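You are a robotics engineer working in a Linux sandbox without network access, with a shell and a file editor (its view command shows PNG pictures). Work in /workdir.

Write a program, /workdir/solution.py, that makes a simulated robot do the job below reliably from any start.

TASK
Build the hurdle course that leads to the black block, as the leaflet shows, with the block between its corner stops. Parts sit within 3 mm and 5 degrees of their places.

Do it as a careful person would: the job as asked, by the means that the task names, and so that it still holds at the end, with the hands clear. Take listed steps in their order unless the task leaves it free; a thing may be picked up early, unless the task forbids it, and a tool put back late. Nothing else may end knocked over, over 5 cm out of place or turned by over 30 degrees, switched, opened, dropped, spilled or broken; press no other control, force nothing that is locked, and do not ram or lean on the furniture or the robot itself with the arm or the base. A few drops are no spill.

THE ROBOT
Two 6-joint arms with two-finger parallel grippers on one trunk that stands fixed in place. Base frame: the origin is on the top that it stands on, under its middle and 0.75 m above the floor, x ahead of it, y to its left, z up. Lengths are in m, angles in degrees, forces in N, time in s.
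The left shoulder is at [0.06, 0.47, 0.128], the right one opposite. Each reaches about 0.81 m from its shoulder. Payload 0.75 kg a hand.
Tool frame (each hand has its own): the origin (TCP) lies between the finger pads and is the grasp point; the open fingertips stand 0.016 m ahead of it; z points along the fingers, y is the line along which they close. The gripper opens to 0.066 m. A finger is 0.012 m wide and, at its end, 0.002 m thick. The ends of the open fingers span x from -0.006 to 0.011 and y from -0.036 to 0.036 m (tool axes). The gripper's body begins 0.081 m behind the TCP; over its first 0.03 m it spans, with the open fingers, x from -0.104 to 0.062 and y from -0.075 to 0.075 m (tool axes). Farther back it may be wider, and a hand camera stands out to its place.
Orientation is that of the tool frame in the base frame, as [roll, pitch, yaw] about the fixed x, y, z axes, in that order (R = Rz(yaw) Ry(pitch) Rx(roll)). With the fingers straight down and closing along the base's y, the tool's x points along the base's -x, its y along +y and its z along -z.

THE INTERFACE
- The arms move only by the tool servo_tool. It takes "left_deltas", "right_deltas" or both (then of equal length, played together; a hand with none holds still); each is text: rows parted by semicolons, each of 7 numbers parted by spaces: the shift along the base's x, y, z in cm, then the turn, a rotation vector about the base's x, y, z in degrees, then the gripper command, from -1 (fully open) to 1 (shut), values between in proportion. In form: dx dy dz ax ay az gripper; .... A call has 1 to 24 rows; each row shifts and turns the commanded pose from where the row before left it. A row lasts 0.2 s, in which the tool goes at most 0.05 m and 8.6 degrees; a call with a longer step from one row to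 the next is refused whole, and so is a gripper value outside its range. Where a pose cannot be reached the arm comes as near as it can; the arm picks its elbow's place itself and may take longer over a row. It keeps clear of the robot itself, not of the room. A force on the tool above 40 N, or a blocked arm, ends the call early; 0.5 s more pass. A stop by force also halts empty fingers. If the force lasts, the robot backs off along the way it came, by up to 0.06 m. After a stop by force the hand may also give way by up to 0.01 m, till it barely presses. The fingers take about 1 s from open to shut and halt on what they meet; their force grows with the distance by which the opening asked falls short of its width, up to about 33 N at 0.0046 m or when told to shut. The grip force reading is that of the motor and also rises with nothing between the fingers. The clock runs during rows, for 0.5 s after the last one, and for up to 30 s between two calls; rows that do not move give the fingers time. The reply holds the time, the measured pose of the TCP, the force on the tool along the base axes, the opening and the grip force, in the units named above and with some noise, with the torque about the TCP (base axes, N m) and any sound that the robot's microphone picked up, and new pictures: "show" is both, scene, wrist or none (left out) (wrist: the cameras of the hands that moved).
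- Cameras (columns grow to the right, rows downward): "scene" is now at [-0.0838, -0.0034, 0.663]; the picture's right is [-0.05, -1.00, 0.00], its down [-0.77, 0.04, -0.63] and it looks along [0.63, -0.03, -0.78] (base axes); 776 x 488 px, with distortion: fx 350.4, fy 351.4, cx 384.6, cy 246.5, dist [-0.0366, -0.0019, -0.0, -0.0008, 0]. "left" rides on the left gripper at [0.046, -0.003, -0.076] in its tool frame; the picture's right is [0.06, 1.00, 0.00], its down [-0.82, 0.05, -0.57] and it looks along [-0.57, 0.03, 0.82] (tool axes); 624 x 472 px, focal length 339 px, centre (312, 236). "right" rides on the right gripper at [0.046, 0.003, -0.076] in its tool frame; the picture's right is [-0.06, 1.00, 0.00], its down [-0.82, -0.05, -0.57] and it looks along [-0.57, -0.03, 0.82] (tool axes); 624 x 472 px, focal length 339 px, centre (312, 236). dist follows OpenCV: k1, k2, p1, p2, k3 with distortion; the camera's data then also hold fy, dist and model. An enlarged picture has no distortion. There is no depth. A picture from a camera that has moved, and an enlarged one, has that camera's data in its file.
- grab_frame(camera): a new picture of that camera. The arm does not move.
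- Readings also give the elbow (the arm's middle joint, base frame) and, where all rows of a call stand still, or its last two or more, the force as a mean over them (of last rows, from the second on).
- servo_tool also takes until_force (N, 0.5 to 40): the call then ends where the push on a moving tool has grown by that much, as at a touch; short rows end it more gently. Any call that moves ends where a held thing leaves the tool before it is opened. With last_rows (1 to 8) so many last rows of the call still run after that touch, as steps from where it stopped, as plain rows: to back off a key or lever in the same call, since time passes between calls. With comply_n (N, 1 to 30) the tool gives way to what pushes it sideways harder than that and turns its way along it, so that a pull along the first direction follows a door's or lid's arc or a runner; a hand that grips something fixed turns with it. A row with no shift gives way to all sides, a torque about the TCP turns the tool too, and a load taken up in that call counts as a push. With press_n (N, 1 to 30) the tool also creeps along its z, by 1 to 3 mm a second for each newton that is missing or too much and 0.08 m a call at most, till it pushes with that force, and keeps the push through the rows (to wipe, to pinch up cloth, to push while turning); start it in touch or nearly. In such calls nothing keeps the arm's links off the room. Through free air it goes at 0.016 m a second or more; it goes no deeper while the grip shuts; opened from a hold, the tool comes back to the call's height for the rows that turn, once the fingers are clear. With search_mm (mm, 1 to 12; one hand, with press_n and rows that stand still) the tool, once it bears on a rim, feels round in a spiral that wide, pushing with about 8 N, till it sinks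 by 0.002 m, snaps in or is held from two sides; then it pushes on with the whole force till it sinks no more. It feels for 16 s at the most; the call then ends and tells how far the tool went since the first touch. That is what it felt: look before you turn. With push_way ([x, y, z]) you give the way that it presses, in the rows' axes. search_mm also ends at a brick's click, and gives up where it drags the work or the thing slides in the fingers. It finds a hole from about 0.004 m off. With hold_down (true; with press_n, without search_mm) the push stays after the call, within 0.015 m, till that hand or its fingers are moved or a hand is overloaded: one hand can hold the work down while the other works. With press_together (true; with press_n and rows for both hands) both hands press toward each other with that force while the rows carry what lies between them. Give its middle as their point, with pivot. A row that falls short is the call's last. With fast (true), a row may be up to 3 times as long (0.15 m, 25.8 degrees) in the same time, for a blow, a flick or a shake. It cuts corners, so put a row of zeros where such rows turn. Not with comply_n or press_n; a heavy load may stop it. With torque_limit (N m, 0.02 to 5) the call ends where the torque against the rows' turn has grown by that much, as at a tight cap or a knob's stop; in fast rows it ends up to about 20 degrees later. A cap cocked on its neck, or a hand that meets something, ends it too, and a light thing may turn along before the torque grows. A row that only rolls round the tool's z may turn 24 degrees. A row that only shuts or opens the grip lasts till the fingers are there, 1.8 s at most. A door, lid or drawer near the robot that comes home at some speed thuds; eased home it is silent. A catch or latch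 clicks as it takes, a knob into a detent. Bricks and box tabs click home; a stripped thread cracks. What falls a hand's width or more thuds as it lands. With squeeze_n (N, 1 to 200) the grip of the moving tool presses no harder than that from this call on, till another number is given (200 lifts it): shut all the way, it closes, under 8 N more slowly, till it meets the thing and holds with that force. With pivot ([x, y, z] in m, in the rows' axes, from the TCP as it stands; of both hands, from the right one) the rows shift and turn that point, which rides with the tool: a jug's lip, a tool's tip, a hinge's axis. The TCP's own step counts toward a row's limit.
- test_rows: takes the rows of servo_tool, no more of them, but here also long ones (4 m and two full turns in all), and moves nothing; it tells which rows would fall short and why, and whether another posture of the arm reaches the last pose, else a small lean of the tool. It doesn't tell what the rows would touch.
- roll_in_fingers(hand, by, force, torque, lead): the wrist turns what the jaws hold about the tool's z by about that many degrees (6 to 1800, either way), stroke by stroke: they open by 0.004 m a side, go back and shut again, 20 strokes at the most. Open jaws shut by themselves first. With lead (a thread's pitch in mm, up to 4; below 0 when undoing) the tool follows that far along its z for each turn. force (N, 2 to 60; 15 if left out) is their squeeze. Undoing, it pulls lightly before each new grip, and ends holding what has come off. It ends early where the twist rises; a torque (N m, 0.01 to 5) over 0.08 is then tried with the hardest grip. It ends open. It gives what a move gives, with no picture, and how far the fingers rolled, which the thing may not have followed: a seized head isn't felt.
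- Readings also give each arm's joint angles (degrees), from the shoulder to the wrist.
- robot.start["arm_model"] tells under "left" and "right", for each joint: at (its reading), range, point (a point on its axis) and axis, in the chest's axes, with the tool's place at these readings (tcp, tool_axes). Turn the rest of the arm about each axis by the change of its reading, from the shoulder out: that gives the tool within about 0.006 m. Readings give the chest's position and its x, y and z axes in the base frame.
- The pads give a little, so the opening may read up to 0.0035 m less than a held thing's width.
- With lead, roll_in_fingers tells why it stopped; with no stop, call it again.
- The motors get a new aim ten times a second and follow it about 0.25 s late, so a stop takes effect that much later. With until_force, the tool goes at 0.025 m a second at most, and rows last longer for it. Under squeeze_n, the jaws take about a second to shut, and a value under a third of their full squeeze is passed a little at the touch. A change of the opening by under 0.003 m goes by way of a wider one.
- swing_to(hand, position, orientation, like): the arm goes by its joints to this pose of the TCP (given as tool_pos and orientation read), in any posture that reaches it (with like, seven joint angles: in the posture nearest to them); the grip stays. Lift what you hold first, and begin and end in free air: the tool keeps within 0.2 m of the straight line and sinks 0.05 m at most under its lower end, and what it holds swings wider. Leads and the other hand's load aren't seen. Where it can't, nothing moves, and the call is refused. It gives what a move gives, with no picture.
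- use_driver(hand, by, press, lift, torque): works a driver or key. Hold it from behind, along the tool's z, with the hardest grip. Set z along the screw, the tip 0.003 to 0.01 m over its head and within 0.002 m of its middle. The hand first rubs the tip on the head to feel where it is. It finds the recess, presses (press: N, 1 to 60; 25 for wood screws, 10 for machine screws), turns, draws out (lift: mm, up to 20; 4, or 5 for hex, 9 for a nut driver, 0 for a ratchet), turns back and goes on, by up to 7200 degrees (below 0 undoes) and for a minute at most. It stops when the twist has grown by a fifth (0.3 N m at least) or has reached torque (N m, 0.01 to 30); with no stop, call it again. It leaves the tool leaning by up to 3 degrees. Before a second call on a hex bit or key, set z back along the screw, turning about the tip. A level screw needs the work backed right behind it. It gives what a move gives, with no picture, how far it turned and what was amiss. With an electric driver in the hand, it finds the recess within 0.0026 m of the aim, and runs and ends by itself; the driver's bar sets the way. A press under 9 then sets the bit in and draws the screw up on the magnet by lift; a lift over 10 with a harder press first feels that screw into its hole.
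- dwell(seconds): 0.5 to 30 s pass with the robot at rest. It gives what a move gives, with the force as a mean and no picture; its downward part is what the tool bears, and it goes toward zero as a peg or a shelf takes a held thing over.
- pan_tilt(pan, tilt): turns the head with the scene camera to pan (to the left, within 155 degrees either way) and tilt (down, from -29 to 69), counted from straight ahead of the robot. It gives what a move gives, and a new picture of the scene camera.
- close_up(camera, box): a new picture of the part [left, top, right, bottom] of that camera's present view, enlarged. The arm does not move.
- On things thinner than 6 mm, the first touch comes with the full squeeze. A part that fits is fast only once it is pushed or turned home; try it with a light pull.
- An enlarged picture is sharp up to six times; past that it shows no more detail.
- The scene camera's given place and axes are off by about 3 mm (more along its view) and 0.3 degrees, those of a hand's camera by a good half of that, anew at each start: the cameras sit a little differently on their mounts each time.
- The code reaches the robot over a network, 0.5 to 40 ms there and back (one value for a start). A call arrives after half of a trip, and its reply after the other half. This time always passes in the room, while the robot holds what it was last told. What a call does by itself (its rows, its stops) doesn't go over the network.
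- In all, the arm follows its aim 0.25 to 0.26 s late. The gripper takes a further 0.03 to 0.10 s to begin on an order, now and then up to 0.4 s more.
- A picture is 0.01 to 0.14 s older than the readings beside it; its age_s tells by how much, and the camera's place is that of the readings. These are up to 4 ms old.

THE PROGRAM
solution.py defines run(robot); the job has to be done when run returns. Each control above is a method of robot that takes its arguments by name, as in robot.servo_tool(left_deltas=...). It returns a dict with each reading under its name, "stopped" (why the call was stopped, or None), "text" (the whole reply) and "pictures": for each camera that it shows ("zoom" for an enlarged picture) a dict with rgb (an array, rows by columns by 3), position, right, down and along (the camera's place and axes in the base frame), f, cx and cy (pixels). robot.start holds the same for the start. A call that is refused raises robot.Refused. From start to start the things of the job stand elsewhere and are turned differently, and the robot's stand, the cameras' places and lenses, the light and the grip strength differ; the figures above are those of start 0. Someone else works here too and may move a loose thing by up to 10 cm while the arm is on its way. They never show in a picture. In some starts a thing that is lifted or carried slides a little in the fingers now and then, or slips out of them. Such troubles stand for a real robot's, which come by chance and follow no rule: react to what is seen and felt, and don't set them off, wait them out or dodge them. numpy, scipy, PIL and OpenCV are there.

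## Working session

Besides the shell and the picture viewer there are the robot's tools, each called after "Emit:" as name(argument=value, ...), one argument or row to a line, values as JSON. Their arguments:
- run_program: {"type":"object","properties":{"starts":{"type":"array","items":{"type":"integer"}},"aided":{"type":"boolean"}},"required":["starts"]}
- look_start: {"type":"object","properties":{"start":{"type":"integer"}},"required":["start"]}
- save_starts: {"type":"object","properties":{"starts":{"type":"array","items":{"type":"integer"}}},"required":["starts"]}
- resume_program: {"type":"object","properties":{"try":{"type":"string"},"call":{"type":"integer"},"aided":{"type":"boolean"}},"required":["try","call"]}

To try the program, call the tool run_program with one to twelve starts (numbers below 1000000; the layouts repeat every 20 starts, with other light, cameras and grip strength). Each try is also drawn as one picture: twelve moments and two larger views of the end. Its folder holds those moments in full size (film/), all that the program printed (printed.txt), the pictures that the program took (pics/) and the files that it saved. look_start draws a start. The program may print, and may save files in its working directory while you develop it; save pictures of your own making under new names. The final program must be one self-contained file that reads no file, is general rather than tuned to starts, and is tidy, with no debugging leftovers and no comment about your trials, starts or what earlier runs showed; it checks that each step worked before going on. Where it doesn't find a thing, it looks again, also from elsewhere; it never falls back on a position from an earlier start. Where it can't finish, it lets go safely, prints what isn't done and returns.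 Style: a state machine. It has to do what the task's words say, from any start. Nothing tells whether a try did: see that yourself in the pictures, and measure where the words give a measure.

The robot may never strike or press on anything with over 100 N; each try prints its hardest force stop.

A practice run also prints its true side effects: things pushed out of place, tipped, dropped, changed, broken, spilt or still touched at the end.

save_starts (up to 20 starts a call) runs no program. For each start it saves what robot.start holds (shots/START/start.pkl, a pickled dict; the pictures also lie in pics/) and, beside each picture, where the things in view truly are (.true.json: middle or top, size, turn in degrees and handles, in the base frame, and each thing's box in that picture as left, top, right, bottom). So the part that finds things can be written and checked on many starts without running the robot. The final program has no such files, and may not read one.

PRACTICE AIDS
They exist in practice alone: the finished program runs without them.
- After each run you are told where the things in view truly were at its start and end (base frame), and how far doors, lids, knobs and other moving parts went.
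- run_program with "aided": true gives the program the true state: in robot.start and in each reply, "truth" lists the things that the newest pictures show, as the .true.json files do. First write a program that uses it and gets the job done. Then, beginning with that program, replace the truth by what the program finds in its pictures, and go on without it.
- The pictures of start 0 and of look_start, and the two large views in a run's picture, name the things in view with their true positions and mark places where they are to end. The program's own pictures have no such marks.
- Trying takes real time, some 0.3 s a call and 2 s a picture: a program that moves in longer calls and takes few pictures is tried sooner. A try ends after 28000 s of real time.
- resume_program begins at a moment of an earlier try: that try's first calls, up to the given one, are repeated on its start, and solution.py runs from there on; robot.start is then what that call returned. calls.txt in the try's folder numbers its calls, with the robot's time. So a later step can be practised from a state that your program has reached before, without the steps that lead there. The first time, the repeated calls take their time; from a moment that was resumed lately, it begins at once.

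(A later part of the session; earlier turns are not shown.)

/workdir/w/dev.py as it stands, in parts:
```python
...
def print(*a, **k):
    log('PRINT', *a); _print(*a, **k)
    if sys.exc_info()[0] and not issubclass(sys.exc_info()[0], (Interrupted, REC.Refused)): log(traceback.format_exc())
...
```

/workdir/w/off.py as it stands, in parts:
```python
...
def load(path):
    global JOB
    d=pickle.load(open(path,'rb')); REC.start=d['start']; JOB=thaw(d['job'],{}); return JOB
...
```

```bash
cd /workdir && cat src/e_world.py
```

```text
# ---------------------------------------------------------------- what stands on the table

FLAT_DOUBT = np.r_[1e-4, 1e-4, 0.05, 0.01, 0.01, 1e-5]
SEATED_DOUBT = np.r_[0.05, 0.05, 0.1, 0.003, 0.003, 0.003]
HELD_DOUBT = np.r_[0.7 * DEG, 4 * DEG, 0.7 * DEG, 2 * MM, 0.8 * MM, 2 * MM]


@dataclass(eq=False)
class Part:
    """A part that has been found, with the close view that showed it. One view alone can mislead."""
    kind: Kind
    frame: np.ndarray
    view: View = None
    examined: bool = True

    @property
    def centre(self):
        return apply(self.frame, self.kind.shape.centre)

    @property
    def solids(self):
        return [(solid, self.frame) for solid in self.kind.shape.solids]


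def gap_between(one, other):
    """The distance between two parts, seen from above."""
    first, second = (apply(part.frame, part.kind.shape.cloud)[:, :2] for part in (one, other))
    return cKDTree(first).query(second)[0].min()


def sits_in(goal, frame):
    """Whether a measured pose is that of a goal. Sockets, stops and grooves leave no play but upward
    and along a bar, so more error of measurement is allowed in the other directions."""
    shape, twins = goal.kind.shape, goal.frame @ np.array(goal.kind.symmetries)
    x, y, z = (apply(inverse(goal.frame) @ frame, shape.centre) - shape.centre) / MM
    if abs(x) > (1.9 if goal.kind is BAR else 4) or abs(y) > 4 or not -5 < z < 2:
        return False
    if shape.axis is None:
        return turned_alike(twins, frame, 4.5 * DEG).any()
    return min(angle_between(frame[:3, shape.axis], twin[:3, shape.axis]) for twin in twins) < 4.5 * DEG


class Relief:
    """A height map of the obstacles, widened by a few margins, on a grid of millimetres."""
    CORNER, CELLS = np.array([-0.3, -1.0]), (1200, 2000)
    MARGINS = np.array([0, 1.5, 3, 6, 12]) * MM
    OVERHEAD = np.array([0.8, 1.2, 1.6, 9]) * MM
    LEVEL = 0.1 * MM

    def __init__(self, solids):
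        self.heights = np.zeros(self.CELLS, np.uint16)
        for solid, frame in solids:
            self.draw(solid, frame)
        self.maps = [self.heights]
        for radius in (2, 1, 3, 6):
            disc = np.uint8(np.hypot(*np.mgrid[-radius:radius + 1, -radius:radius + 1]) < radius + 0.2)
            self.maps.append(cv2.dilate(self.maps[-1], disc if radius > 1 else np.ones((3, 3), np.uint8)))

    def draw(self, solid, frame):
        corners = (apply(frame, solid.points)[:, :2] - self.CORNER) / MM
        low = np.clip(corners.min(0) - 3, 0, self.CELLS).astype(int)
        high = np.clip(corners.max(0) + 4, 0, self.CELLS).astype(int)
        x, y = (np.arange(low[k], high[k], dtype=np.float32) * MM + self.CORNER[k] for k in (0, 1))
        top, bottom = np.full((len(x), len(y)), 6.0, np.float32), np.full((len(x), len(y)), -6.0, np.float32)
        for a, b, c, d in solid.planes @ inverse(frame):
            level = (solid.radius * 0.7 - d - a * x[:, None] - b * y) / (c if abs(c) > 1e-6 else 1e-6)
            if c > -1e-6:
                top = np.minimum(top, level)
            else:
                bottom = np.maximum(bottom, level)
        window = self.heights[low[0]:high[0], low[1]:high[1]]
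        np.maximum(window, (np.where(top > bottom, top, 0).clip(0) / self.LEVEL + 0.5).astype(np.uint16), out=window)

    def cells(self, points):
        cells = ((points[..., :2] - self.CORNER.astype(np.float32)) / np.float32(MM) + 0.5).astype(np.int32)
        return cells[..., 0].clip(0, self.CELLS[0] - 1) * self.CELLS[1] + cells[..., 1].clip(0, self.CELLS[1] - 1)

    def heights_under(self, points):
        return self.maps[2].ravel()[self.cells(points)] * self.LEVEL

    def room_of(self, points):
        """The widest margin that each set of points (sets, points, 3) keeps; zero if it touches."""
        levels = np.full(len(points), len(self.OVERHEAD))
        cells, heights = self.cells(points).ravel(), points[..., 2].ravel()
        near = np.arange(len(cells))
        for level in reversed(range(len(self.OVERHEAD))):
            near = near[heights[near] < self.maps[level + 1].ravel()[cells[near]] * self.LEVEL + self.OVERHEAD[level]]
            levels[near // points.shape[1]] = level
        return self.MARGINS[levels]

    def room(self, frames, cloud):
        frames = frames.astype(np.float32)
        return self.room_of(cloud.astype(np.float32) @ np.swapaxes(frames[:, :3, :3], 1, 2) + frames[:, None, :3, 3])


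def resting_doubt(kind, frame, height=4 * MM):
    """How far a guessed pose of a loose part may be off; upright parts stand straight."""
    tilt = 0.04 if kind is BAR else 0.005 if frame[2, 2] > 0.995 else 0.12
    return np.r_[tilt, tilt, 0.2, 0.01, 0.01, height]


def unsteadiness(kind, frame):
    """How unlikely a part is to stay in a pose, 0 to 1."""
    ups = (frame @ np.array(kind.symmetries))[:, 2, :3]
    return ramp(np.arccos(min((ups @ np.array(kind.rests).T).max(), 1)), 20 * DEG, 15 * DEG)


def overlap(shape, frame, view):
    """How well the posed shape's silhouette covers its colour in a view, 0 to 1."""
    return match_silhouettes(shape, view, [frame], view.colour(shape.colour), 0)[0][0]


def fit_again(part, guess, view):
    """Fits a part to a new view, and to its first one too if it hasn't moved since; gives the fit's merit with it."""
    shape, sigma, reaches = part.kind.shape, resting_doubt(part.kind, guess, MM), (6, *WIDE_REACHES)
    alone = both = fit_part(shape, guess, [view], sigma, reaches)
    if part.view is not None and alone.match > 0.3:
        both = fit_part(shape, guess, [view, part.view], sigma, reaches)
    agree = both.matches[0] > alone.match - 0.12 and both.matches[-1] > 0.45
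    fit = both if agree else alone
    return alone.match + both.match + overlap(shape, alone.frame, view) - 0.5 * unsteadiness(part.kind, fit.frame), fit


def fit_alike(kind, guess, views, sigma, reaches=WIDE_REACHES):
    """The fit from a guess, unless a pose that looks much like it fits clearly better."""
    fits = [fit_part(kind.shape, guess @ like, views, sigma, reaches) for like in kind.lookalikes]
    return max(fits, key=lambda fit: fit.match + 0.04 * (fit is fits[0]))


def fit_held(kind, held, views):
    """The pose of a part between the fingers. It counts as having slid or swung only where that fits clearly better."""
    def best_of(fits, lead):
        return max(fits, key=lambda fit: fit.match * fit.hits.sum() ** 0.3 * (lead if fit is fits[0] else 1))

    shape = kind.shape
    fit = best_of([fit_part(shape, held, views, HELD_DOUBT, reaches) for reaches in (FINE_REACHES, WIDE_REACHES)], 1.1)
    if fit.match < 0.7:
        guesses = [nudged(held, np.r_[0, tilt * DEG, 0, x * MM, 0, z * MM], inverse(held)[:3, 3])
                   for tilt in (-25, -12, 0, 12, 25) for x in (-7, 0, 7) for z in (-6, 0, 6, 12)]
        fit = best_of([fit] + [fit_part(shape, guess, views, HELD_DOUBT * (1, 2, 1, 2, 1, 2)) for guess in guesses], 1.2)
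    if kind is CONE:
        return best_of([fit_part(shape, fit.frame @ turn(2, twist * DEG), views, HELD_DOUBT / 2, FINE_REACHES)
                        for twist in (0, 15, -15, 30, -30, 45)], 1.04)
    return fit_alike(kind, fit.frame, views, HELD_DOUBT, FINE_REACHES)


class World:
    """The plate, the fixtures and the parts, as the head camera finds them."""
    RANGE = 0.66
    ROBOT = [(Solid(np.vstack([round_points([(0, 65)], 12), round_points([(450, 40)], 12) - (0.08, 0, 0)])), pose((0.01, 0, 0)))]
    ROBOT += [(Solid(round_points([(0, 112), (25, 112), (135, 60)], 12)), pose((x, y, 0))) for x, y, _ in SHOULDERS.values()]

    def __init__(self, robot):
        self.robot = robot
        self.plate = self.picture = self.camera = self.white = None
        self.floors, self.fixtures, self.parts, self.goals = [], [], [], []

    def solids(self, without=None):
        return self.floors + self.fixtures + [entry for part in self.parts if part is not without for entry in part.solids]

    def relief(self, without=None):
        """The obstacles; a part that hasn't been examined counts as all that it might be."""
        cube = box_points((-1.5, -1.5, -1.5), (1.5, 1.5, 1.5))
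        return Relief(self.solids(without) + [(Solid(cube * part.kind.shape.size), pose(part.centre))
                                              for part in self.parts if not part.examined and part is not without])

    def floor_under(self, points):
        """The height of the table, board or plate under each point, or of the socket or notch there."""
        heights = np.zeros(len(points))
        for solid, frame in self.floors:
            local = apply(inverse(frame), points)[:, :2]
            inside = (abs(local - solid.centre[:2]) < np.ptp(solid.points[:, :2], axis=0) / 2 - MM).all(1)
            depth = 3 * MM if solid in RACKS else 0 if solid.size > 0.1 else HOLDER_DEPTH
            heights[inside] = np.maximum(heights[inside], solid.points[:, 2].max() - depth)
        return heights

    def settled(self, shape, frame, way=UP):
        """The pose moved along a direction until the shape rests on what is under it."""
        for _ in range(3):
            points = apply(frame, shape.cloud)
            frame = shifted(frame, -way / way[2] * (points[:, 2] - self.floor_under(points)).min())
        return frame

    # ---- pictures of the head camera

    def look_at(self, point, half_width, screens=()):
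        picture = enlarged(self.robot, 'scene', self.picture, self.camera, point, half_width)
        return View(picture, self.camera, self.white, screens, 1.2 * MM)

    def overview(self):
        """The head camera's whole view without distortion, with sharper enlargements of the table set in."""
        picture, scale = self.picture, 2.3
        plain = self.robot.grab_frame(camera='scene')['pictures']['scene']['rgb']
        lens = np.array([[picture['f'], 0, picture['cx'] - 0.5], [0, picture['fy'], picture['cy'] - 0.5], [0, 0, 1]])
        focal, size = picture['f'] * scale, (np.array(plain.shape[1::-1]) * scale).astype(int)
        ideal = np.array([[focal, 0, size[0] / 2 - 0.5], [0, focal, size[1] / 2 - 0.5], [0, 0, 1]])
        grid = cv2.initUndistortRectifyMap(lens, np.array(picture['dist'], float), None, ideal, tuple(size), cv2.CV_32FC1)
        whole = View({'rgb': cv2.remap(plain, *grid, cv2.INTER_LINEAR), 'f': focal, 'cx': size[0] / 2, 'cy': size[1] / 2},
                     self.camera, self.white)
        for y in (0.42, -0.42, 0.0):
            tile = self.look_at(np.array([0.35, y, 0]), 0.235)
            ratio = focal / tile.focal
            warp = np.c_[np.eye(2) * ratio, whole.middle - tile.middle * ratio]
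            cv2.warpAffine(tile.rgb, warp, tuple(size), whole.rgb, cv2.INTER_LINEAR, cv2.BORDER_TRANSPARENT)
        return whole

    # ---- the things that stay

    def turn_head(self, pan, tilt):
        """Turns the head and calibrates its camera on the plate; False if it doesn't see the plate."""
        self.picture = self.robot.pan_tilt(pan=pan, tilt=tilt)['pictures']['scene']
        self.camera, self.white = told_pose(self.picture), white_of(self.picture)
        camera = self.find_plate(self.overview())
        if camera is not None:
            self.camera = camera
        return camera is not None

    def find_plate(self, view):
        """Finds the plate by its marks; gives the head camera's pose as they show it, or None."""
        cell = 2 * MM
        ground = np.moveaxis(np.mgrid[-0.1:0.8:cell, -0.7:0.7:cell, PLATE_TOP:1], 0, -1)[:, :, 0]
        dark = cv2.GaussianBlur(sample(darkness(view, 25), view.project(ground)), (0, 0), 0.8)
        probes, weights = mark_probes()
        found = []
        for yaw in np.arange(0, 360, 2) * DEG:
            stencil = np.zeros((181, 181), np.float32)
            np.add.at(stencil, tuple(np.round(apply(turn(2, yaw), probes)[:, :2] / cell + 90).astype(int).T), weights)
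            _, score, _, (column, row) = cv2.minMaxLoc(cv2.matchTemplate(dark, stencil, cv2.TM_CCORR))
            found.append((score, pose((*ground[row + 90, column + 90, :2], 0)) @ turn(2, yaw)))
        plate = max(found, key=lambda entry: entry[0])[1]
        views = [self.look_at(apply(plate, (0, y, PLATE_TOP)), 0.1) for y in (-0.085, 0.085)]
        sighting = sight_plate(views, plate, np.r_[np.full(3, 0.03), np.full(3, 0.02)], (14, 10, 6, 4, 2, 2))
        if sighting.match < (0.35 if self.goals else 0.6) or sighting.count < 80:
            return None
        seen = self.camera @ inverse(sighting.frame) @ plate
        self.plate = pose((*seen[:2, 3], 0)) @ turn(2, np.arctan2(seen[1, 0], seen[0, 0]))
        self.goals = course_goals(self.plate)
        return self.plate @ inverse(plate) @ sighting.frame

    def plate_stays(self, view):
        """Whether the plate's marks show where they are expected."""
        seen, found, ends, normals = mark_edges(view.behind(self.solids()[1:]), self.plate, 3)
        gaps = abs(((ends - view.project(apply(self.plate, MARK_POINTS))) * normals).sum(1))
        return (found & (gaps < 1.2)).sum() >= 0.4 * seen.sum()

    def find_upright(self, shape, view, mask, area, yaws):
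        """The best place for a big upright thing within an area (low x, high x, low y, high y) of the plate's frame."""
        seeds = [self.plate @ pose((x, y, 0)) for x in np.arange(*area[:2], 0.08) for y in np.arange(*area[2:], 0.08)]
        found = [(0.0, None)]
        for seed in seeds:
            if sample(mask, view.project(apply(seed, shape.cloud[::7]))).mean() > 0.3:
                found.append(match_silhouettes(shape, view, [seed @ turn(2, yaw * DEG) for yaw in yaws], mask, 0.06)[0])
        score, frame = max(found, key=lambda entry: entry[0])
        if score < 0.45:
            return None
        frame = match_silhouettes(shape, view, [frame @ turn(2, yaw * DEG) for yaw in range(-6, 7, 2)], mask, 0.02)[0][1]
        return fit_part(shape, frame, [view], FLAT_DOUBT, (12, 8, 5, 3, 2)).frame

    def find_fixtures(self, view):
        """Finds the kit boards with their holders, and the things that stand at the back."""
        self.floors, self.fixtures = [(PLATE.solids[0], self.plate)], list(self.ROBOT)
        view = view.behind(self.floors)
        filled = cv2.morphologyEx(view.colour('wood'), cv2.MORPH_CLOSE, np.ones((35, 35), np.uint8))

        def blackness(fittings, frame):
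            return sum(sample(view.colour('black'), view.project(apply(frame, (solid.points + solid.centre) / 2))).mean()
                       - 0.3 for solid in fittings.solids)

        for side in (-1, 1):
            board = self.find_upright(BOARD, view, filled, (-0.12, 0.17, *sorted((side * 0.2, side * 0.5))), range(-45, 45, 9))
            if board is None:
                continue
            fittings, board = max(itertools.product(FITTINGS, board @ quarter_turns(4)), key=lambda entry: blackness(*entry))
            close = self.look_at(board[:3, 3], 0.12)
            close.slack = 0.1 * MM
            board = fit_part(fittings, board, [close], FLAT_DOUBT / 2, (8, 6, 4, 3, 2, 1.5)).frame
            self.floors += [(solid, board) for solid in BOARD.solids + fittings.solids]
            filled *= 1 - silhouette(BOARD, board, view)
        for shape, mask, yaws in ((CARTON, filled, (-12, 0, 12)), (LEAFLET, view.colour('paper'), (-12, 0, 12)),
                                  (BOTTLE, view.colour('crimson'), (0,))):
            frame = self.find_upright(shape, view, mask, (0.12, 0.45, -0.65, 0.65), yaws)
            if frame is not None:
                self.fixtures += [(solid, frame) for solid in shape.solids]

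    # ---- the parts

    def lying_guesses(self, kind, view, point):
        """All resting poses of a kind that put its centre where a view shows a point."""
        pixel, guesses = view.project(point), []
        floor = self.floor_under(view.ground(pixel, 0.02)[None])[0]
        for frame in kind.resting_turns:
            centre = apply(frame, kind.shape.centre)
            guesses.append(shifted(frame, view.ground(pixel, floor + centre[2] - kind.shape.lowest(frame)) - centre))
        return guesses

    def likely_poses(self, kind, view, point, wander):
        """Resting poses, unlike each other, that look like what a view shows near a point."""
        shape, frames = kind.shape, []
        for score, frame in match_silhouettes(shape, view, self.lying_guesses(kind, view, point),
                                              view.colour(shape.colour), wander):
            twins = frame @ np.array(kind.symmetries)
            if score > 0.3 and sum(abs(other[2, 2] - frame[2, 2]) < 0.01 for other in frames) < 6:
                if not any(turned_alike(twins, other, 1.5 * kind.yaw_step * DEG).any() for other in frames):
                    frames.append(frame)
        return [self.settled(shape, frame, unit(view.eye - point)) for frame in frames[:14]]

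    def identify(self, kind, view, point):
        """The part of a kind that a view shows near a point, or None."""
        fits = [fit_part(kind.shape, guess, [view], resting_doubt(kind, guess))
                for guess in self.likely_poses(kind, view, point, 0.012)]
        fits = [fit for fit in fits if fit.match > 0.42 and fit.hits.sum() >= 15]
        if not fits:
            return None
        frame = max(fits, key=lambda fit: fit.match + overlap(kind.shape, fit.frame, view)
                    - 0.3 * unsteadiness(kind, fit.frame)).frame
        return Part(kind, self.settled(kind.shape, frame, unit(view.eye - point)), view, examined=False)

    def mask_out(self, view, kind, but=None):
        """Takes the known parts of a kind out of a view's colour map."""
        for part in self.parts:
            if part.kind is kind and part is not but:
                view.colour(kind.shape.colour)[silhouette(kind.shape, part.frame, view) > 0] = 0

    def remeasure(self, part, view):
        """Refines a part's pose with a close view from the hand; False if that doesn't show the part."""
        kind, shape = part.kind, part.kind.shape
        self.mask_out(view, kind, but=part)
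        frame = self.settled(shape, part.frame, unit(view.eye - part.centre))
        if abs(frame[2, 3] - part.frame[2, 3]) > 4 * MM:
            frame = part.frame
        found = [fit_again(part, frame @ like, view) for like in kind.lookalikes]
        if found[0][1].matches[0] < 0.8 or not part.examined:
            guesses = self.likely_poses(kind, view, part.centre, max(0.02, shape.size / 2))
            found += [fit_again(part, guess, view) for guess in guesses]
        _, fit = max(found, key=lambda entry: entry[0] + 0.05 * (entry is found[0]))
        if fit.matches[0] < 0.45 or fit.hits[0] < 20:
            return False
        part.frame = fit.frame
        return True

    def unexplained(self, kind, view):
        """Points of the kind's colour in a view, with their extent, that no known thing accounts for; biggest first."""
        shape = kind.shape
        known = np.zeros((view.height, view.width), np.uint8)
        for part in self.parts:
            if part.kind is kind:
                known |= silhouette(shape, part.frame, view)
        mask = view.colour(shape.colour) * (1 - cv2.dilate(known, np.ones((7, 7), np.uint8)))
        thin = np.ones((13, 13) if kind is BLOCK else (3, 3), np.uint8)
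        _, _, boxes, middles = cv2.connectedComponentsWithStats(cv2.morphologyEx(np.uint8(mask > 0.5), cv2.MORPH_OPEN, thin))
        spots = []
        for box, middle in sorted(zip(boxes[1:], middles[1:]), key=lambda entry: -entry[0][4]):
            point = view.ground(middle, 0.02)
            scale = view.scale_at(point)
            least = 0.0025 if kind is BLOCK else 0.00006
            if least < box[4] / scale ** 2 < 0.03 and np.linalg.norm(point - self.plate[:3, 3]) < self.RANGE:
                spots.append((point, max(box[2:4]) / scale))
        return mask, spots

    def find_part(self, kind, view, look_at):
        """Finds one more part of a kind in a wide view, takes a close look at it and adds it."""
        mask, spots = self.unexplained(kind, view)
        view = view.behind(self.fixtures)
        for point, extent in spots:
            wander = kind.shape.size if kind is BAR else max(extent / 2, 0.01)
            score, frame = match_silhouettes(kind.shape, view, self.lying_guesses(kind, view, point), mask, wander)[0]
            centre = apply(frame, kind.shape.centre)
            if score > 0.3 and view.shows(apply(frame, kind.shape.cloud)).mean() > 0.3:
                close = look_at(centre, kind.shape.size * 1.2, self.solids())
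                self.mask_out(close, kind)
                part = self.identify(kind, close, centre)
                if part:
                    self.parts.append(part)
                    return True
        return False

    def coverage(self, part, view):
        """The share of a part's visible bulk that has its colour in a view (None if it is hidden)."""
        shape = part.kind.shape
        points = np.vstack([solid.centre + (solid.points - solid.centre) * share for share in (0.3, 0.6)
                            for solid in shape.solids if solid.coloured and solid is not PEG])
        points = apply(part.frame, points)
        seen = view.behind(self.fixtures + [entry for other in self.parts if other is not part
                                            for entry in other.solids]).shows(points, margin=2.5 * MM)
        return sample(view.colour(shape.colour), view.project(points[seen])).mean() if seen.mean() > 0.2 else None

    def fit_seated(self, part, view, sigma):
        """Fits a part of the course to a close view; which way a post's groove runs doesn't show under a bar."""
        if any(other.kind is BAR and gap_between(part, other) < 3 * MM for other in self.parts):
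            return fit_part(part.kind.shape, part.frame, [view], sigma)
        return fit_alike(part.kind, part.frame, [view], sigma)

    def find_seated(self, goal, view, look_at):
        """Adds the part that sits in or close to a goal, if a wide view shows one there."""
        part, shape = Part(goal.kind, goal.frame), goal.kind.shape
        if (self.coverage(part, view) or 0) > 0.35:
            close = look_at(part.centre, shape.size * 1.2, self.solids())
            fit = self.fit_seated(part, close, np.r_[0.02, 0.02, 0.1, 0.004, 0.004, 0.0005])
            if fit.match > 0.55:
                self.parts.append(Part(goal.kind, goal.frame if sits_in(goal, fit.frame) else fit.frame, close))

    def gather(self, view, look_at):
        """Looks in a wide view for the parts that are missing; look_at takes a close view with the same camera."""
        for kind in sorted(KINDS, key=lambda kind: -kind.shape.size * (kind is not BAR)):
            for goal in self.goals:
                if goal.kind is kind and self.missing(kind) and not self.part_in(goal):
                    self.find_seated(goal, view, look_at)
            while self.missing(kind) and self.find_part(kind, view, look_at):
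                pass

    def survey(self):
        """With the head camera: forgets the parts that are gone and looks for all that are missing."""
        view = self.overview()
        gone = [part for part in self.parts for share in [self.coverage(part, view)] if share is not None and share < 0.6]
        self.parts = [part for part in self.parts if part not in gone]
        moved = not self.plate_stays(view) and self.find_plate(view) is not None
        if moved or len(gone) > 1 or not self.floors:
            self.find_fixtures(view)
        self.gather(view, self.look_at)

    # ---- the state of the course

    def missing(self, kind):
        return sum(part.kind is kind for part in self.parts) < kind.count

    def part_in(self, goal):
        """The known part that sits in a goal, or None."""
        return next((part for part in self.parts if part.kind is goal.kind and sits_in(goal, part.frame)), None)

    def open_goals(self):
        """The goals of the leaflet's first unfinished step."""
        left = [goal for goal in self.goals if not self.part_in(goal)]
        return [goal for goal in left if goal.step == left[0].step]

    def loose_parts(self, kinds=KINDS):
        seated = [self.part_in(goal) for goal in self.goals]
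        return [part for part in self.parts if part.kind in kinds and part not in seated]
```

```bash
cd /workdir && cat src/b_kit.py; python - <<'EOF'
import pickle,glob
d = pickle.load(open('runs/016_start68/calls.pkl','rb'))
for n,name,args,r in d['calls']:
    if n==509: print({k:v for k,v in r.items() if k not in('truth','text')})
EOF
```

```text
# ---------------------------------------------------------------- the hand, in the tool frame

OPEN = 66 * MM
FINGERTIP = 16 * MM
PAD_MIDDLE = 3 * MM
FINGER_SECTIONS = [(16, -1.5, 8.5, 2), (6, -6, 11, 6), (-45, -27, 31, 30), (-81, -30, 34, 32)]
FINGERS = {side: Solid(np.array([(x, side * y, z) for z, low, high, thickness in FINGER_SECTIONS
                                 for x in (low, high) for y in (0, thickness)]) * MM) for side in (-1, 1)}
HAND_BODY = [block_solid((-38, -77, -115), (40, 77, -79)), block_solid((-106, -26, -142), (-30, 26, -82)),
             block_solid((38, -13, -102), (66, 13, -69)), block_solid((-42, -40, -235), (42, 40, -115))]
BODY_CLOUD = np.vstack([surface_points(solid.points, 13 * MM) for solid in HAND_BODY])
FINGER_CLOUDS = {side: np.vstack([fine[fine[:, 2] > -10 * MM], coarse[coarse[:, 2] <= -10 * MM]])
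                 for side, finger in FINGERS.items()
                 for fine, coarse in [(surface_points(finger.points, 3 * MM), surface_points(finger.points, 9 * MM))]}


def hand_solids(tool, opening):
    fingers = [(finger, tool @ pose((0, side * opening / 2, 0))) for side, finger in FINGERS.items()]
    return fingers + [(solid, tool) for solid in HAND_BODY]


def finger_cloud(opening):
    return np.vstack([cloud + (0, side * opening / 2, 0) for side, cloud in FINGER_CLOUDS.items()])


# ---------------------------------------------------------------- the kit, measured in mm

PLATE_TOP = 18 * MM
PEG_LENGTH = 11 * MM
HOLDER_DEPTH = 10.7 * MM
HOLE_HALF = 6.06
START_HOLE = (0.0, 142.2)
STOP_HOLES = [(-58.95, -140.4), (58.95, -140.4), (58.95, -75.2), (-58.95, -75.2)]
BLOCK_PLACE = (0.0, -107.8)
POST_X = 59.0
HURDLES = {'blue': (-23.8, 104.6), 'yellow': (36.2, 76.6), 'green': (96.2, 48.6)}
BAR_OVER_POST = 2.0
HOLES = [START_HOLE] + STOP_HOLES + [(side * POST_X, y) for y, _ in HURDLES.values() for side in (-1, 1)]

PEG = Solid(np.vstack([box_points((-5.73, -5.73, -10), (5.73, 5.73, 0.5)),
                       box_points((-4.73, -4.73, -11), (4.73, 4.73, -10.9))]) * MM)
PLATE = Shape('grey', [block_solid((-85, -170, 0), (85, 170, 18))])
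BOARD = Shape('wood', [block_solid((-135, -135, 0), (135, 135, 8))])
RACKS = [block_solid((x - 4, -36, 8), (x + 4, 114, 17)) for x in (6, -84)]
FITTINGS = [Shape('black', [block_solid((x - 12.5, y - 12.5, 8), (x + 12.5, y + 12.5, 20)) for x, y in holders] + racks)
            for holders, racks in ((itertools.product((15, 85), (-85, 0, 85)), []),
                                   ([(88, 93.5), (88, 30), (88, -33.5), (88, -97), (-8, -97)], RACKS))]
LEAFLET = Shape('paper', [Solid(np.array([(x + t, y, z) for x, z in ((0, 0), (150, 262))
                                          for y in (-212, 212) for t in (0, 4)]) * MM)])
CARTON = Shape('wood', [block_solid((0, -180, 0), (110, 180, 64)), block_solid((0, -58, 0), (106, 58, 200))])
BOTTLE = Shape('crimson', [Solid(round_points([(0, 35), (135, 37), (200, 18), (238, 17)], 16))])


def post_shape(colour, height):
    cheeks = [Solid(np.array([(x, side * y, height - z) for x in (-8.7, 8.7)
                              for y, z in ((8.7, 7.3), (8.7, 0.3), (6.8, 0.3), (2.2, 4.6), (2.1, 7.3))]) * MM, 0.3 * MM)
              for side in (-1, 1)]
    return Shape(colour, [PEG, block_solid((-9, -9, 0), (9, 9, height - 4.3), 0.3)] + cheeks)


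def bar_shape():
    """Red and white stripes along x; the red ones' borders are marks."""
    along_x = turn(1, 90 * DEG)
    stripes = [Solid(apply(along_x, round_points([(start, 6), (start + 30, 6)], 16)), coloured=number % 2 == 0)
               for number, start in enumerate(range(-75, 75, 30))]
    ring = apply(along_x, round_points([(0, 1000)], 24))
    borders = ((-45, 1), (-15, -1), (15, 1), (45, -1))
    return Shape('red', stripes, (np.vstack([ring * 6 * MM + (x * MM, 0, 0) for x, _ in borders]),
                                  np.vstack([np.tile((way, 0.0, 0.0), (24, 1)) for _, way in borders]),
                                  np.tile(ring, (4, 1))), axis=0, twist=0.01 * DEG)


@dataclass
class Grasps:
    """Ways to hold a part: the tool in the part's frame, the width held and the way back to clear it."""
    frames: np.ndarray
    widths: np.ndarray
    backs: np.ndarray
    costs: np.ndarray


def grasp_back(shape, tool):
    return FINGERTIP - apply(inverse(tool), shape.hull)[:, 2].min() + 22 * MM


def grasps_of(shape, grips, tilts, favourite):
    """Tool frames all round each grip: (heading of the closing line, centre, width, overreach, cost)."""
    found = []
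    for heading, centre, width, overreach, cost in grips:
        for tilt in tilts:
            tool = (pose(np.array(centre) * MM) @ turn(2, heading * DEG) @ turn(1, (180 - tilt) * DEG)
                    @ pose((-PAD_MIDDLE, 0, overreach * MM - FINGERTIP)))
            solids = [entry for gap in (1, 8) for entry in hand_solids(tool, (width + gap) * MM)]
            if all(solid.depth(apply(inverse(frame), shape.cloud)).max() < (-8 * MM if solid in HAND_BODY else 0)
                   for solid, frame in solids):
                found.append((tool, width * MM, grasp_back(shape, tool),
                              cost + min(((tilt - favourite) / 30) ** 2, 2.0)))
    return Grasps(*(np.array(column) for column in zip(*found)))


def quarter_turns(count):
    return [turn(2, k * 2 * np.pi / count) for k in range(count)]


@dataclass(eq=False)
class Kind:
    """A sort of part. Rests are the directions of its own frame that can point up when it lies loose;
    set_downs are (direction up when let go, direction up when settled, cost); lookalikes are turns
    that change its look but little."""
    name: str
    count: int
    shape: Shape
    symmetries: list
    rests: list
    set_downs: list
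    grips: list
    tilts: range = range(-180, 180, 10)
    favourite_tilt: float = 10
    yaw_step: float = 15
    sinks: float = PEG_LENGTH
    lookalikes: tuple = (np.eye(4),)

    @cached_property
    def grasps(self):
        return grasps_of(self.shape, self.grips, self.tilts, self.favourite_tilt)

    @cached_property
    def resting_turns(self):
        """The ways it can lie, without those that look the same."""
        turns = []
        for rest, yaw in itertools.product(self.rests, np.arange(0, 360, self.yaw_step)):
            frame = turn(2, yaw * DEG) @ upright_turn(rest)
            twins = frame @ np.array(self.symmetries)
            if not turns or abs(twins[:, None] - np.array(turns)).max((2, 3)).min() > 1e-6:
                turns.append(frame)
        return turns


def tilted(roll, tilt):
    """The direction that lies tilt degrees from z, toward the heading roll."""
    return (turn(2, roll * DEG) @ turn(1, tilt * DEG))[:3, 2]


def post_kind(colour, height):
    levels = [(max(height - 45, height * 0.55), 0.0), (height - 14, 0.5), ((height - 11) / 2, 1.0)]
    return Kind(f'{colour} post', 2, post_shape(colour, height), quarter_turns(2),
                [UP, tilted(0, 90), tilted(90, 90)],
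                [(UP, UP, 1.0)] + [(tilted(roll, 90), tilted(roll, 90), 0.0) for roll in (0, 90)],
                [(heading, (0, 0, level), 18, overreach, cost + extra) for heading in (0, 90)
                 for level, cost in levels for overreach, extra in ((12, 0.0), (6, 0.4))],
                yaw_step=10, lookalikes=tuple(quarter_turns(4)[:2]))


TIPPED = tilted(225, 40)
STOP = Kind('corner stop', 4,
            Shape('orange', [PEG, block_solid((-6, -6, 0), (22, 5.9, 16), 1.4),
                             block_solid((-6, -6, 0), (5.9, 22, 16), 1.4)]),
            quarter_turns(1), [UP, TIPPED, -UP, tilted(0, 90), tilted(90, 90), tilted(225, 90)],
            [(TIPPED, TIPPED, 0.5)] + [(tilted(roll, tilt), tilted(roll, 90), cost)
                                       for roll in (0, 90) for tilt, cost in ((90, 0.0), (110, 1.0))],
            [(heading + flip, centre, width, overreach, cost) for flip in (0, 180)
             for heading, centre, width, overreach, cost in (
                 (0, (0, 8, 8), 28, 5, 0.0), (90, (8, 0, 8), 28, 5, 0.0), (45, (8, 8, 8), 38.4, 5, 0.6),
                 (0, (0, 8, 8), 28, 2.5, 1.2), (90, (8, 0, 8), 28, 2.5, 1.2),
                 (0, (17, 0, 8), 11.9, 4, 1.5), (90, (0, 17, 8), 11.9, 4, 1.5),
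                 (0, (0, 0, -6.5), 11.5, 3, 2.0), (90, (0, 0, -6.5), 11.5, 3, 2.0))])
BLOCK = Kind('block', 1,
             Shape('black', [Solid(np.array([(x, side * y, z) for x in (-51.7, 51.7) for side in (-1, 1)
                                             for y, z in ((25.3, 0), (25.3, 70), (22.5, 76))]) * MM)]),
             quarter_turns(2), [UP, tilted(0, 90), tilted(90, 90)], [(UP, UP, 0.0)],
             [(0, (x, 0, z), 50.6, 14, cost)
              for x, z, cost in ((0, 56, 0.0), (-15, 56, 1.5), (15, 56, 1.5), (0, 38, 2.0))],
             favourite_tilt=0, yaw_step=6, sinks=16 * MM)
POSTS = {colour: post_kind(colour, height) for colour, (_, height) in HURDLES.items()}
CONE = Kind('start cone', 1,
            Shape('purple', [PEG, Solid(round_points([(0, 13), (14.4, 13), (34.6, 3.6)], 48))], axis=2, twist=12 * DEG),
            quarter_turns(4), [UP] + [tilted(roll, tilt) for roll in (0, 22, 45, 68) for tilt in (90, 114)],
            [(UP, UP, 0.0)] + [(tilted(roll, 90), tilted(roll, 90), 1.0) for roll in range(0, 90, 15)],
            [(heading, (0, 0, 7.2), 26, overreach, cost) for heading in range(0, 90, 15)
             for overreach, cost in ((4.2, 0.0), (8, 0.2))], tilts=range(25, 290, 10), favourite_tilt=25)
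BAR = Kind('bar', 3, bar_shape(),
           [turn(0, roll * DEG) @ flip for roll in range(0, 360, 10) for flip in quarter_turns(2)], [UP], [(UP, UP, 0.0)],
           [(0, (side * x, 0, 0), 12, overreach, min((x / 25) ** 2, 3 + x / 30) + cost)
            for overreach, cost, places in ((4, 0.0, (0, 15, 30, 45, 57, 69)), (2, 2.0, (0, 20, 45, 69)))
            for x in places for side in ((1, -1) if x else (1,))],
           tilts=range(-30, 41, 10), favourite_tilt=0, yaw_step=3, sinks=5 * MM)
KINDS = [STOP, BLOCK, *POSTS.values(), CONE, BAR]


@dataclass(eq=False)
class Goal:
    """A place of the course; goals of one step may be filled in any order."""
    step: int
    kind: Kind
    frame: np.ndarray
    name: str


def course_goals(plate):
    """The places in the leaflet's order; the bars go from the lowest to the highest."""
    def at(x, y, height=0.0, yaw=0):
        return plate @ pose((x * MM, y * MM, PLATE_TOP + height * MM)) @ turn(2, yaw * DEG)

    steps = [[(STOP, at(*hole, yaw=90 * k), f'corner stop {k + 1}') for k, hole in enumerate(STOP_HOLES)],
             [(BLOCK, at(*BLOCK_PLACE), 'block')]]
    steps += [[(POSTS[colour], at(side * POST_X, y), f'{word} {colour} post') for side, word in ((1, 'far'), (-1, 'near'))]
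              for colour, (y, _) in HURDLES.items()]
    steps += [[(CONE, at(*START_HOLE), 'start cone')]]
    steps += [[(BAR, at(0, y, height + BAR_OVER_POST), f'bar on the {colour} posts')]
              for colour, (y, height) in reversed(HURDLES.items())]
    return [Goal(number, *entry) for number, step in enumerate(steps) for entry in step]
{'stopped': None, 't': 765.0, 'left_tool_pos': [0.204, 0.4287, 0.0582], 'left_orientation': [-178.2, 11.6, -58.7], 'left_wrist_force': [-1.2, -1.4, 6.5], 'left_torque': [0.08, 0.23, 0.08], 'left_gripper_width': 0.0339, 'left_gripper_force': 0.0, 'left_joint angles': [26.2, -24.0, 0.0, 149.1, -8.5, 64.0, 151.7], 'left_elbow': [-0.0011, 0.4999, 0.4261], 'left hand out of reach, approached as far as the arm can': "row 4 (row 4: the arm would meet the robot's body; short by 0.009 m and 0.0 degrees)", 'right_tool_pos': [0.1127, -0.715, 0.2885], 'right_orientation': [178.4, 1.4, 120.3], 'right_wrist_force': [0.6, 0.0, 0.6], 'right_torque': [0.03, -0.03, -0.07], 'right_gripper_width': 0.0654, 'right_gripper_force': 0.0, 'right_joint angles': [-79.4, -20.0, 0.0, 98.9, 2.0, 100.3, -19.4], 'right_elbow': [0.0508, -0.424, 0.4301], "left joints allow a turn about the tool's z of": [0.0, -20.0], 'chest position': [-0.0001, 0.0001, 0.1279], 'chest axes': [[1.0, 0.0, 0.0], [0.0, 1.0, 0.0], [0.0, 0.0, 1.0]], 'head pan, tilt': [0.0, 51.9]}
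```

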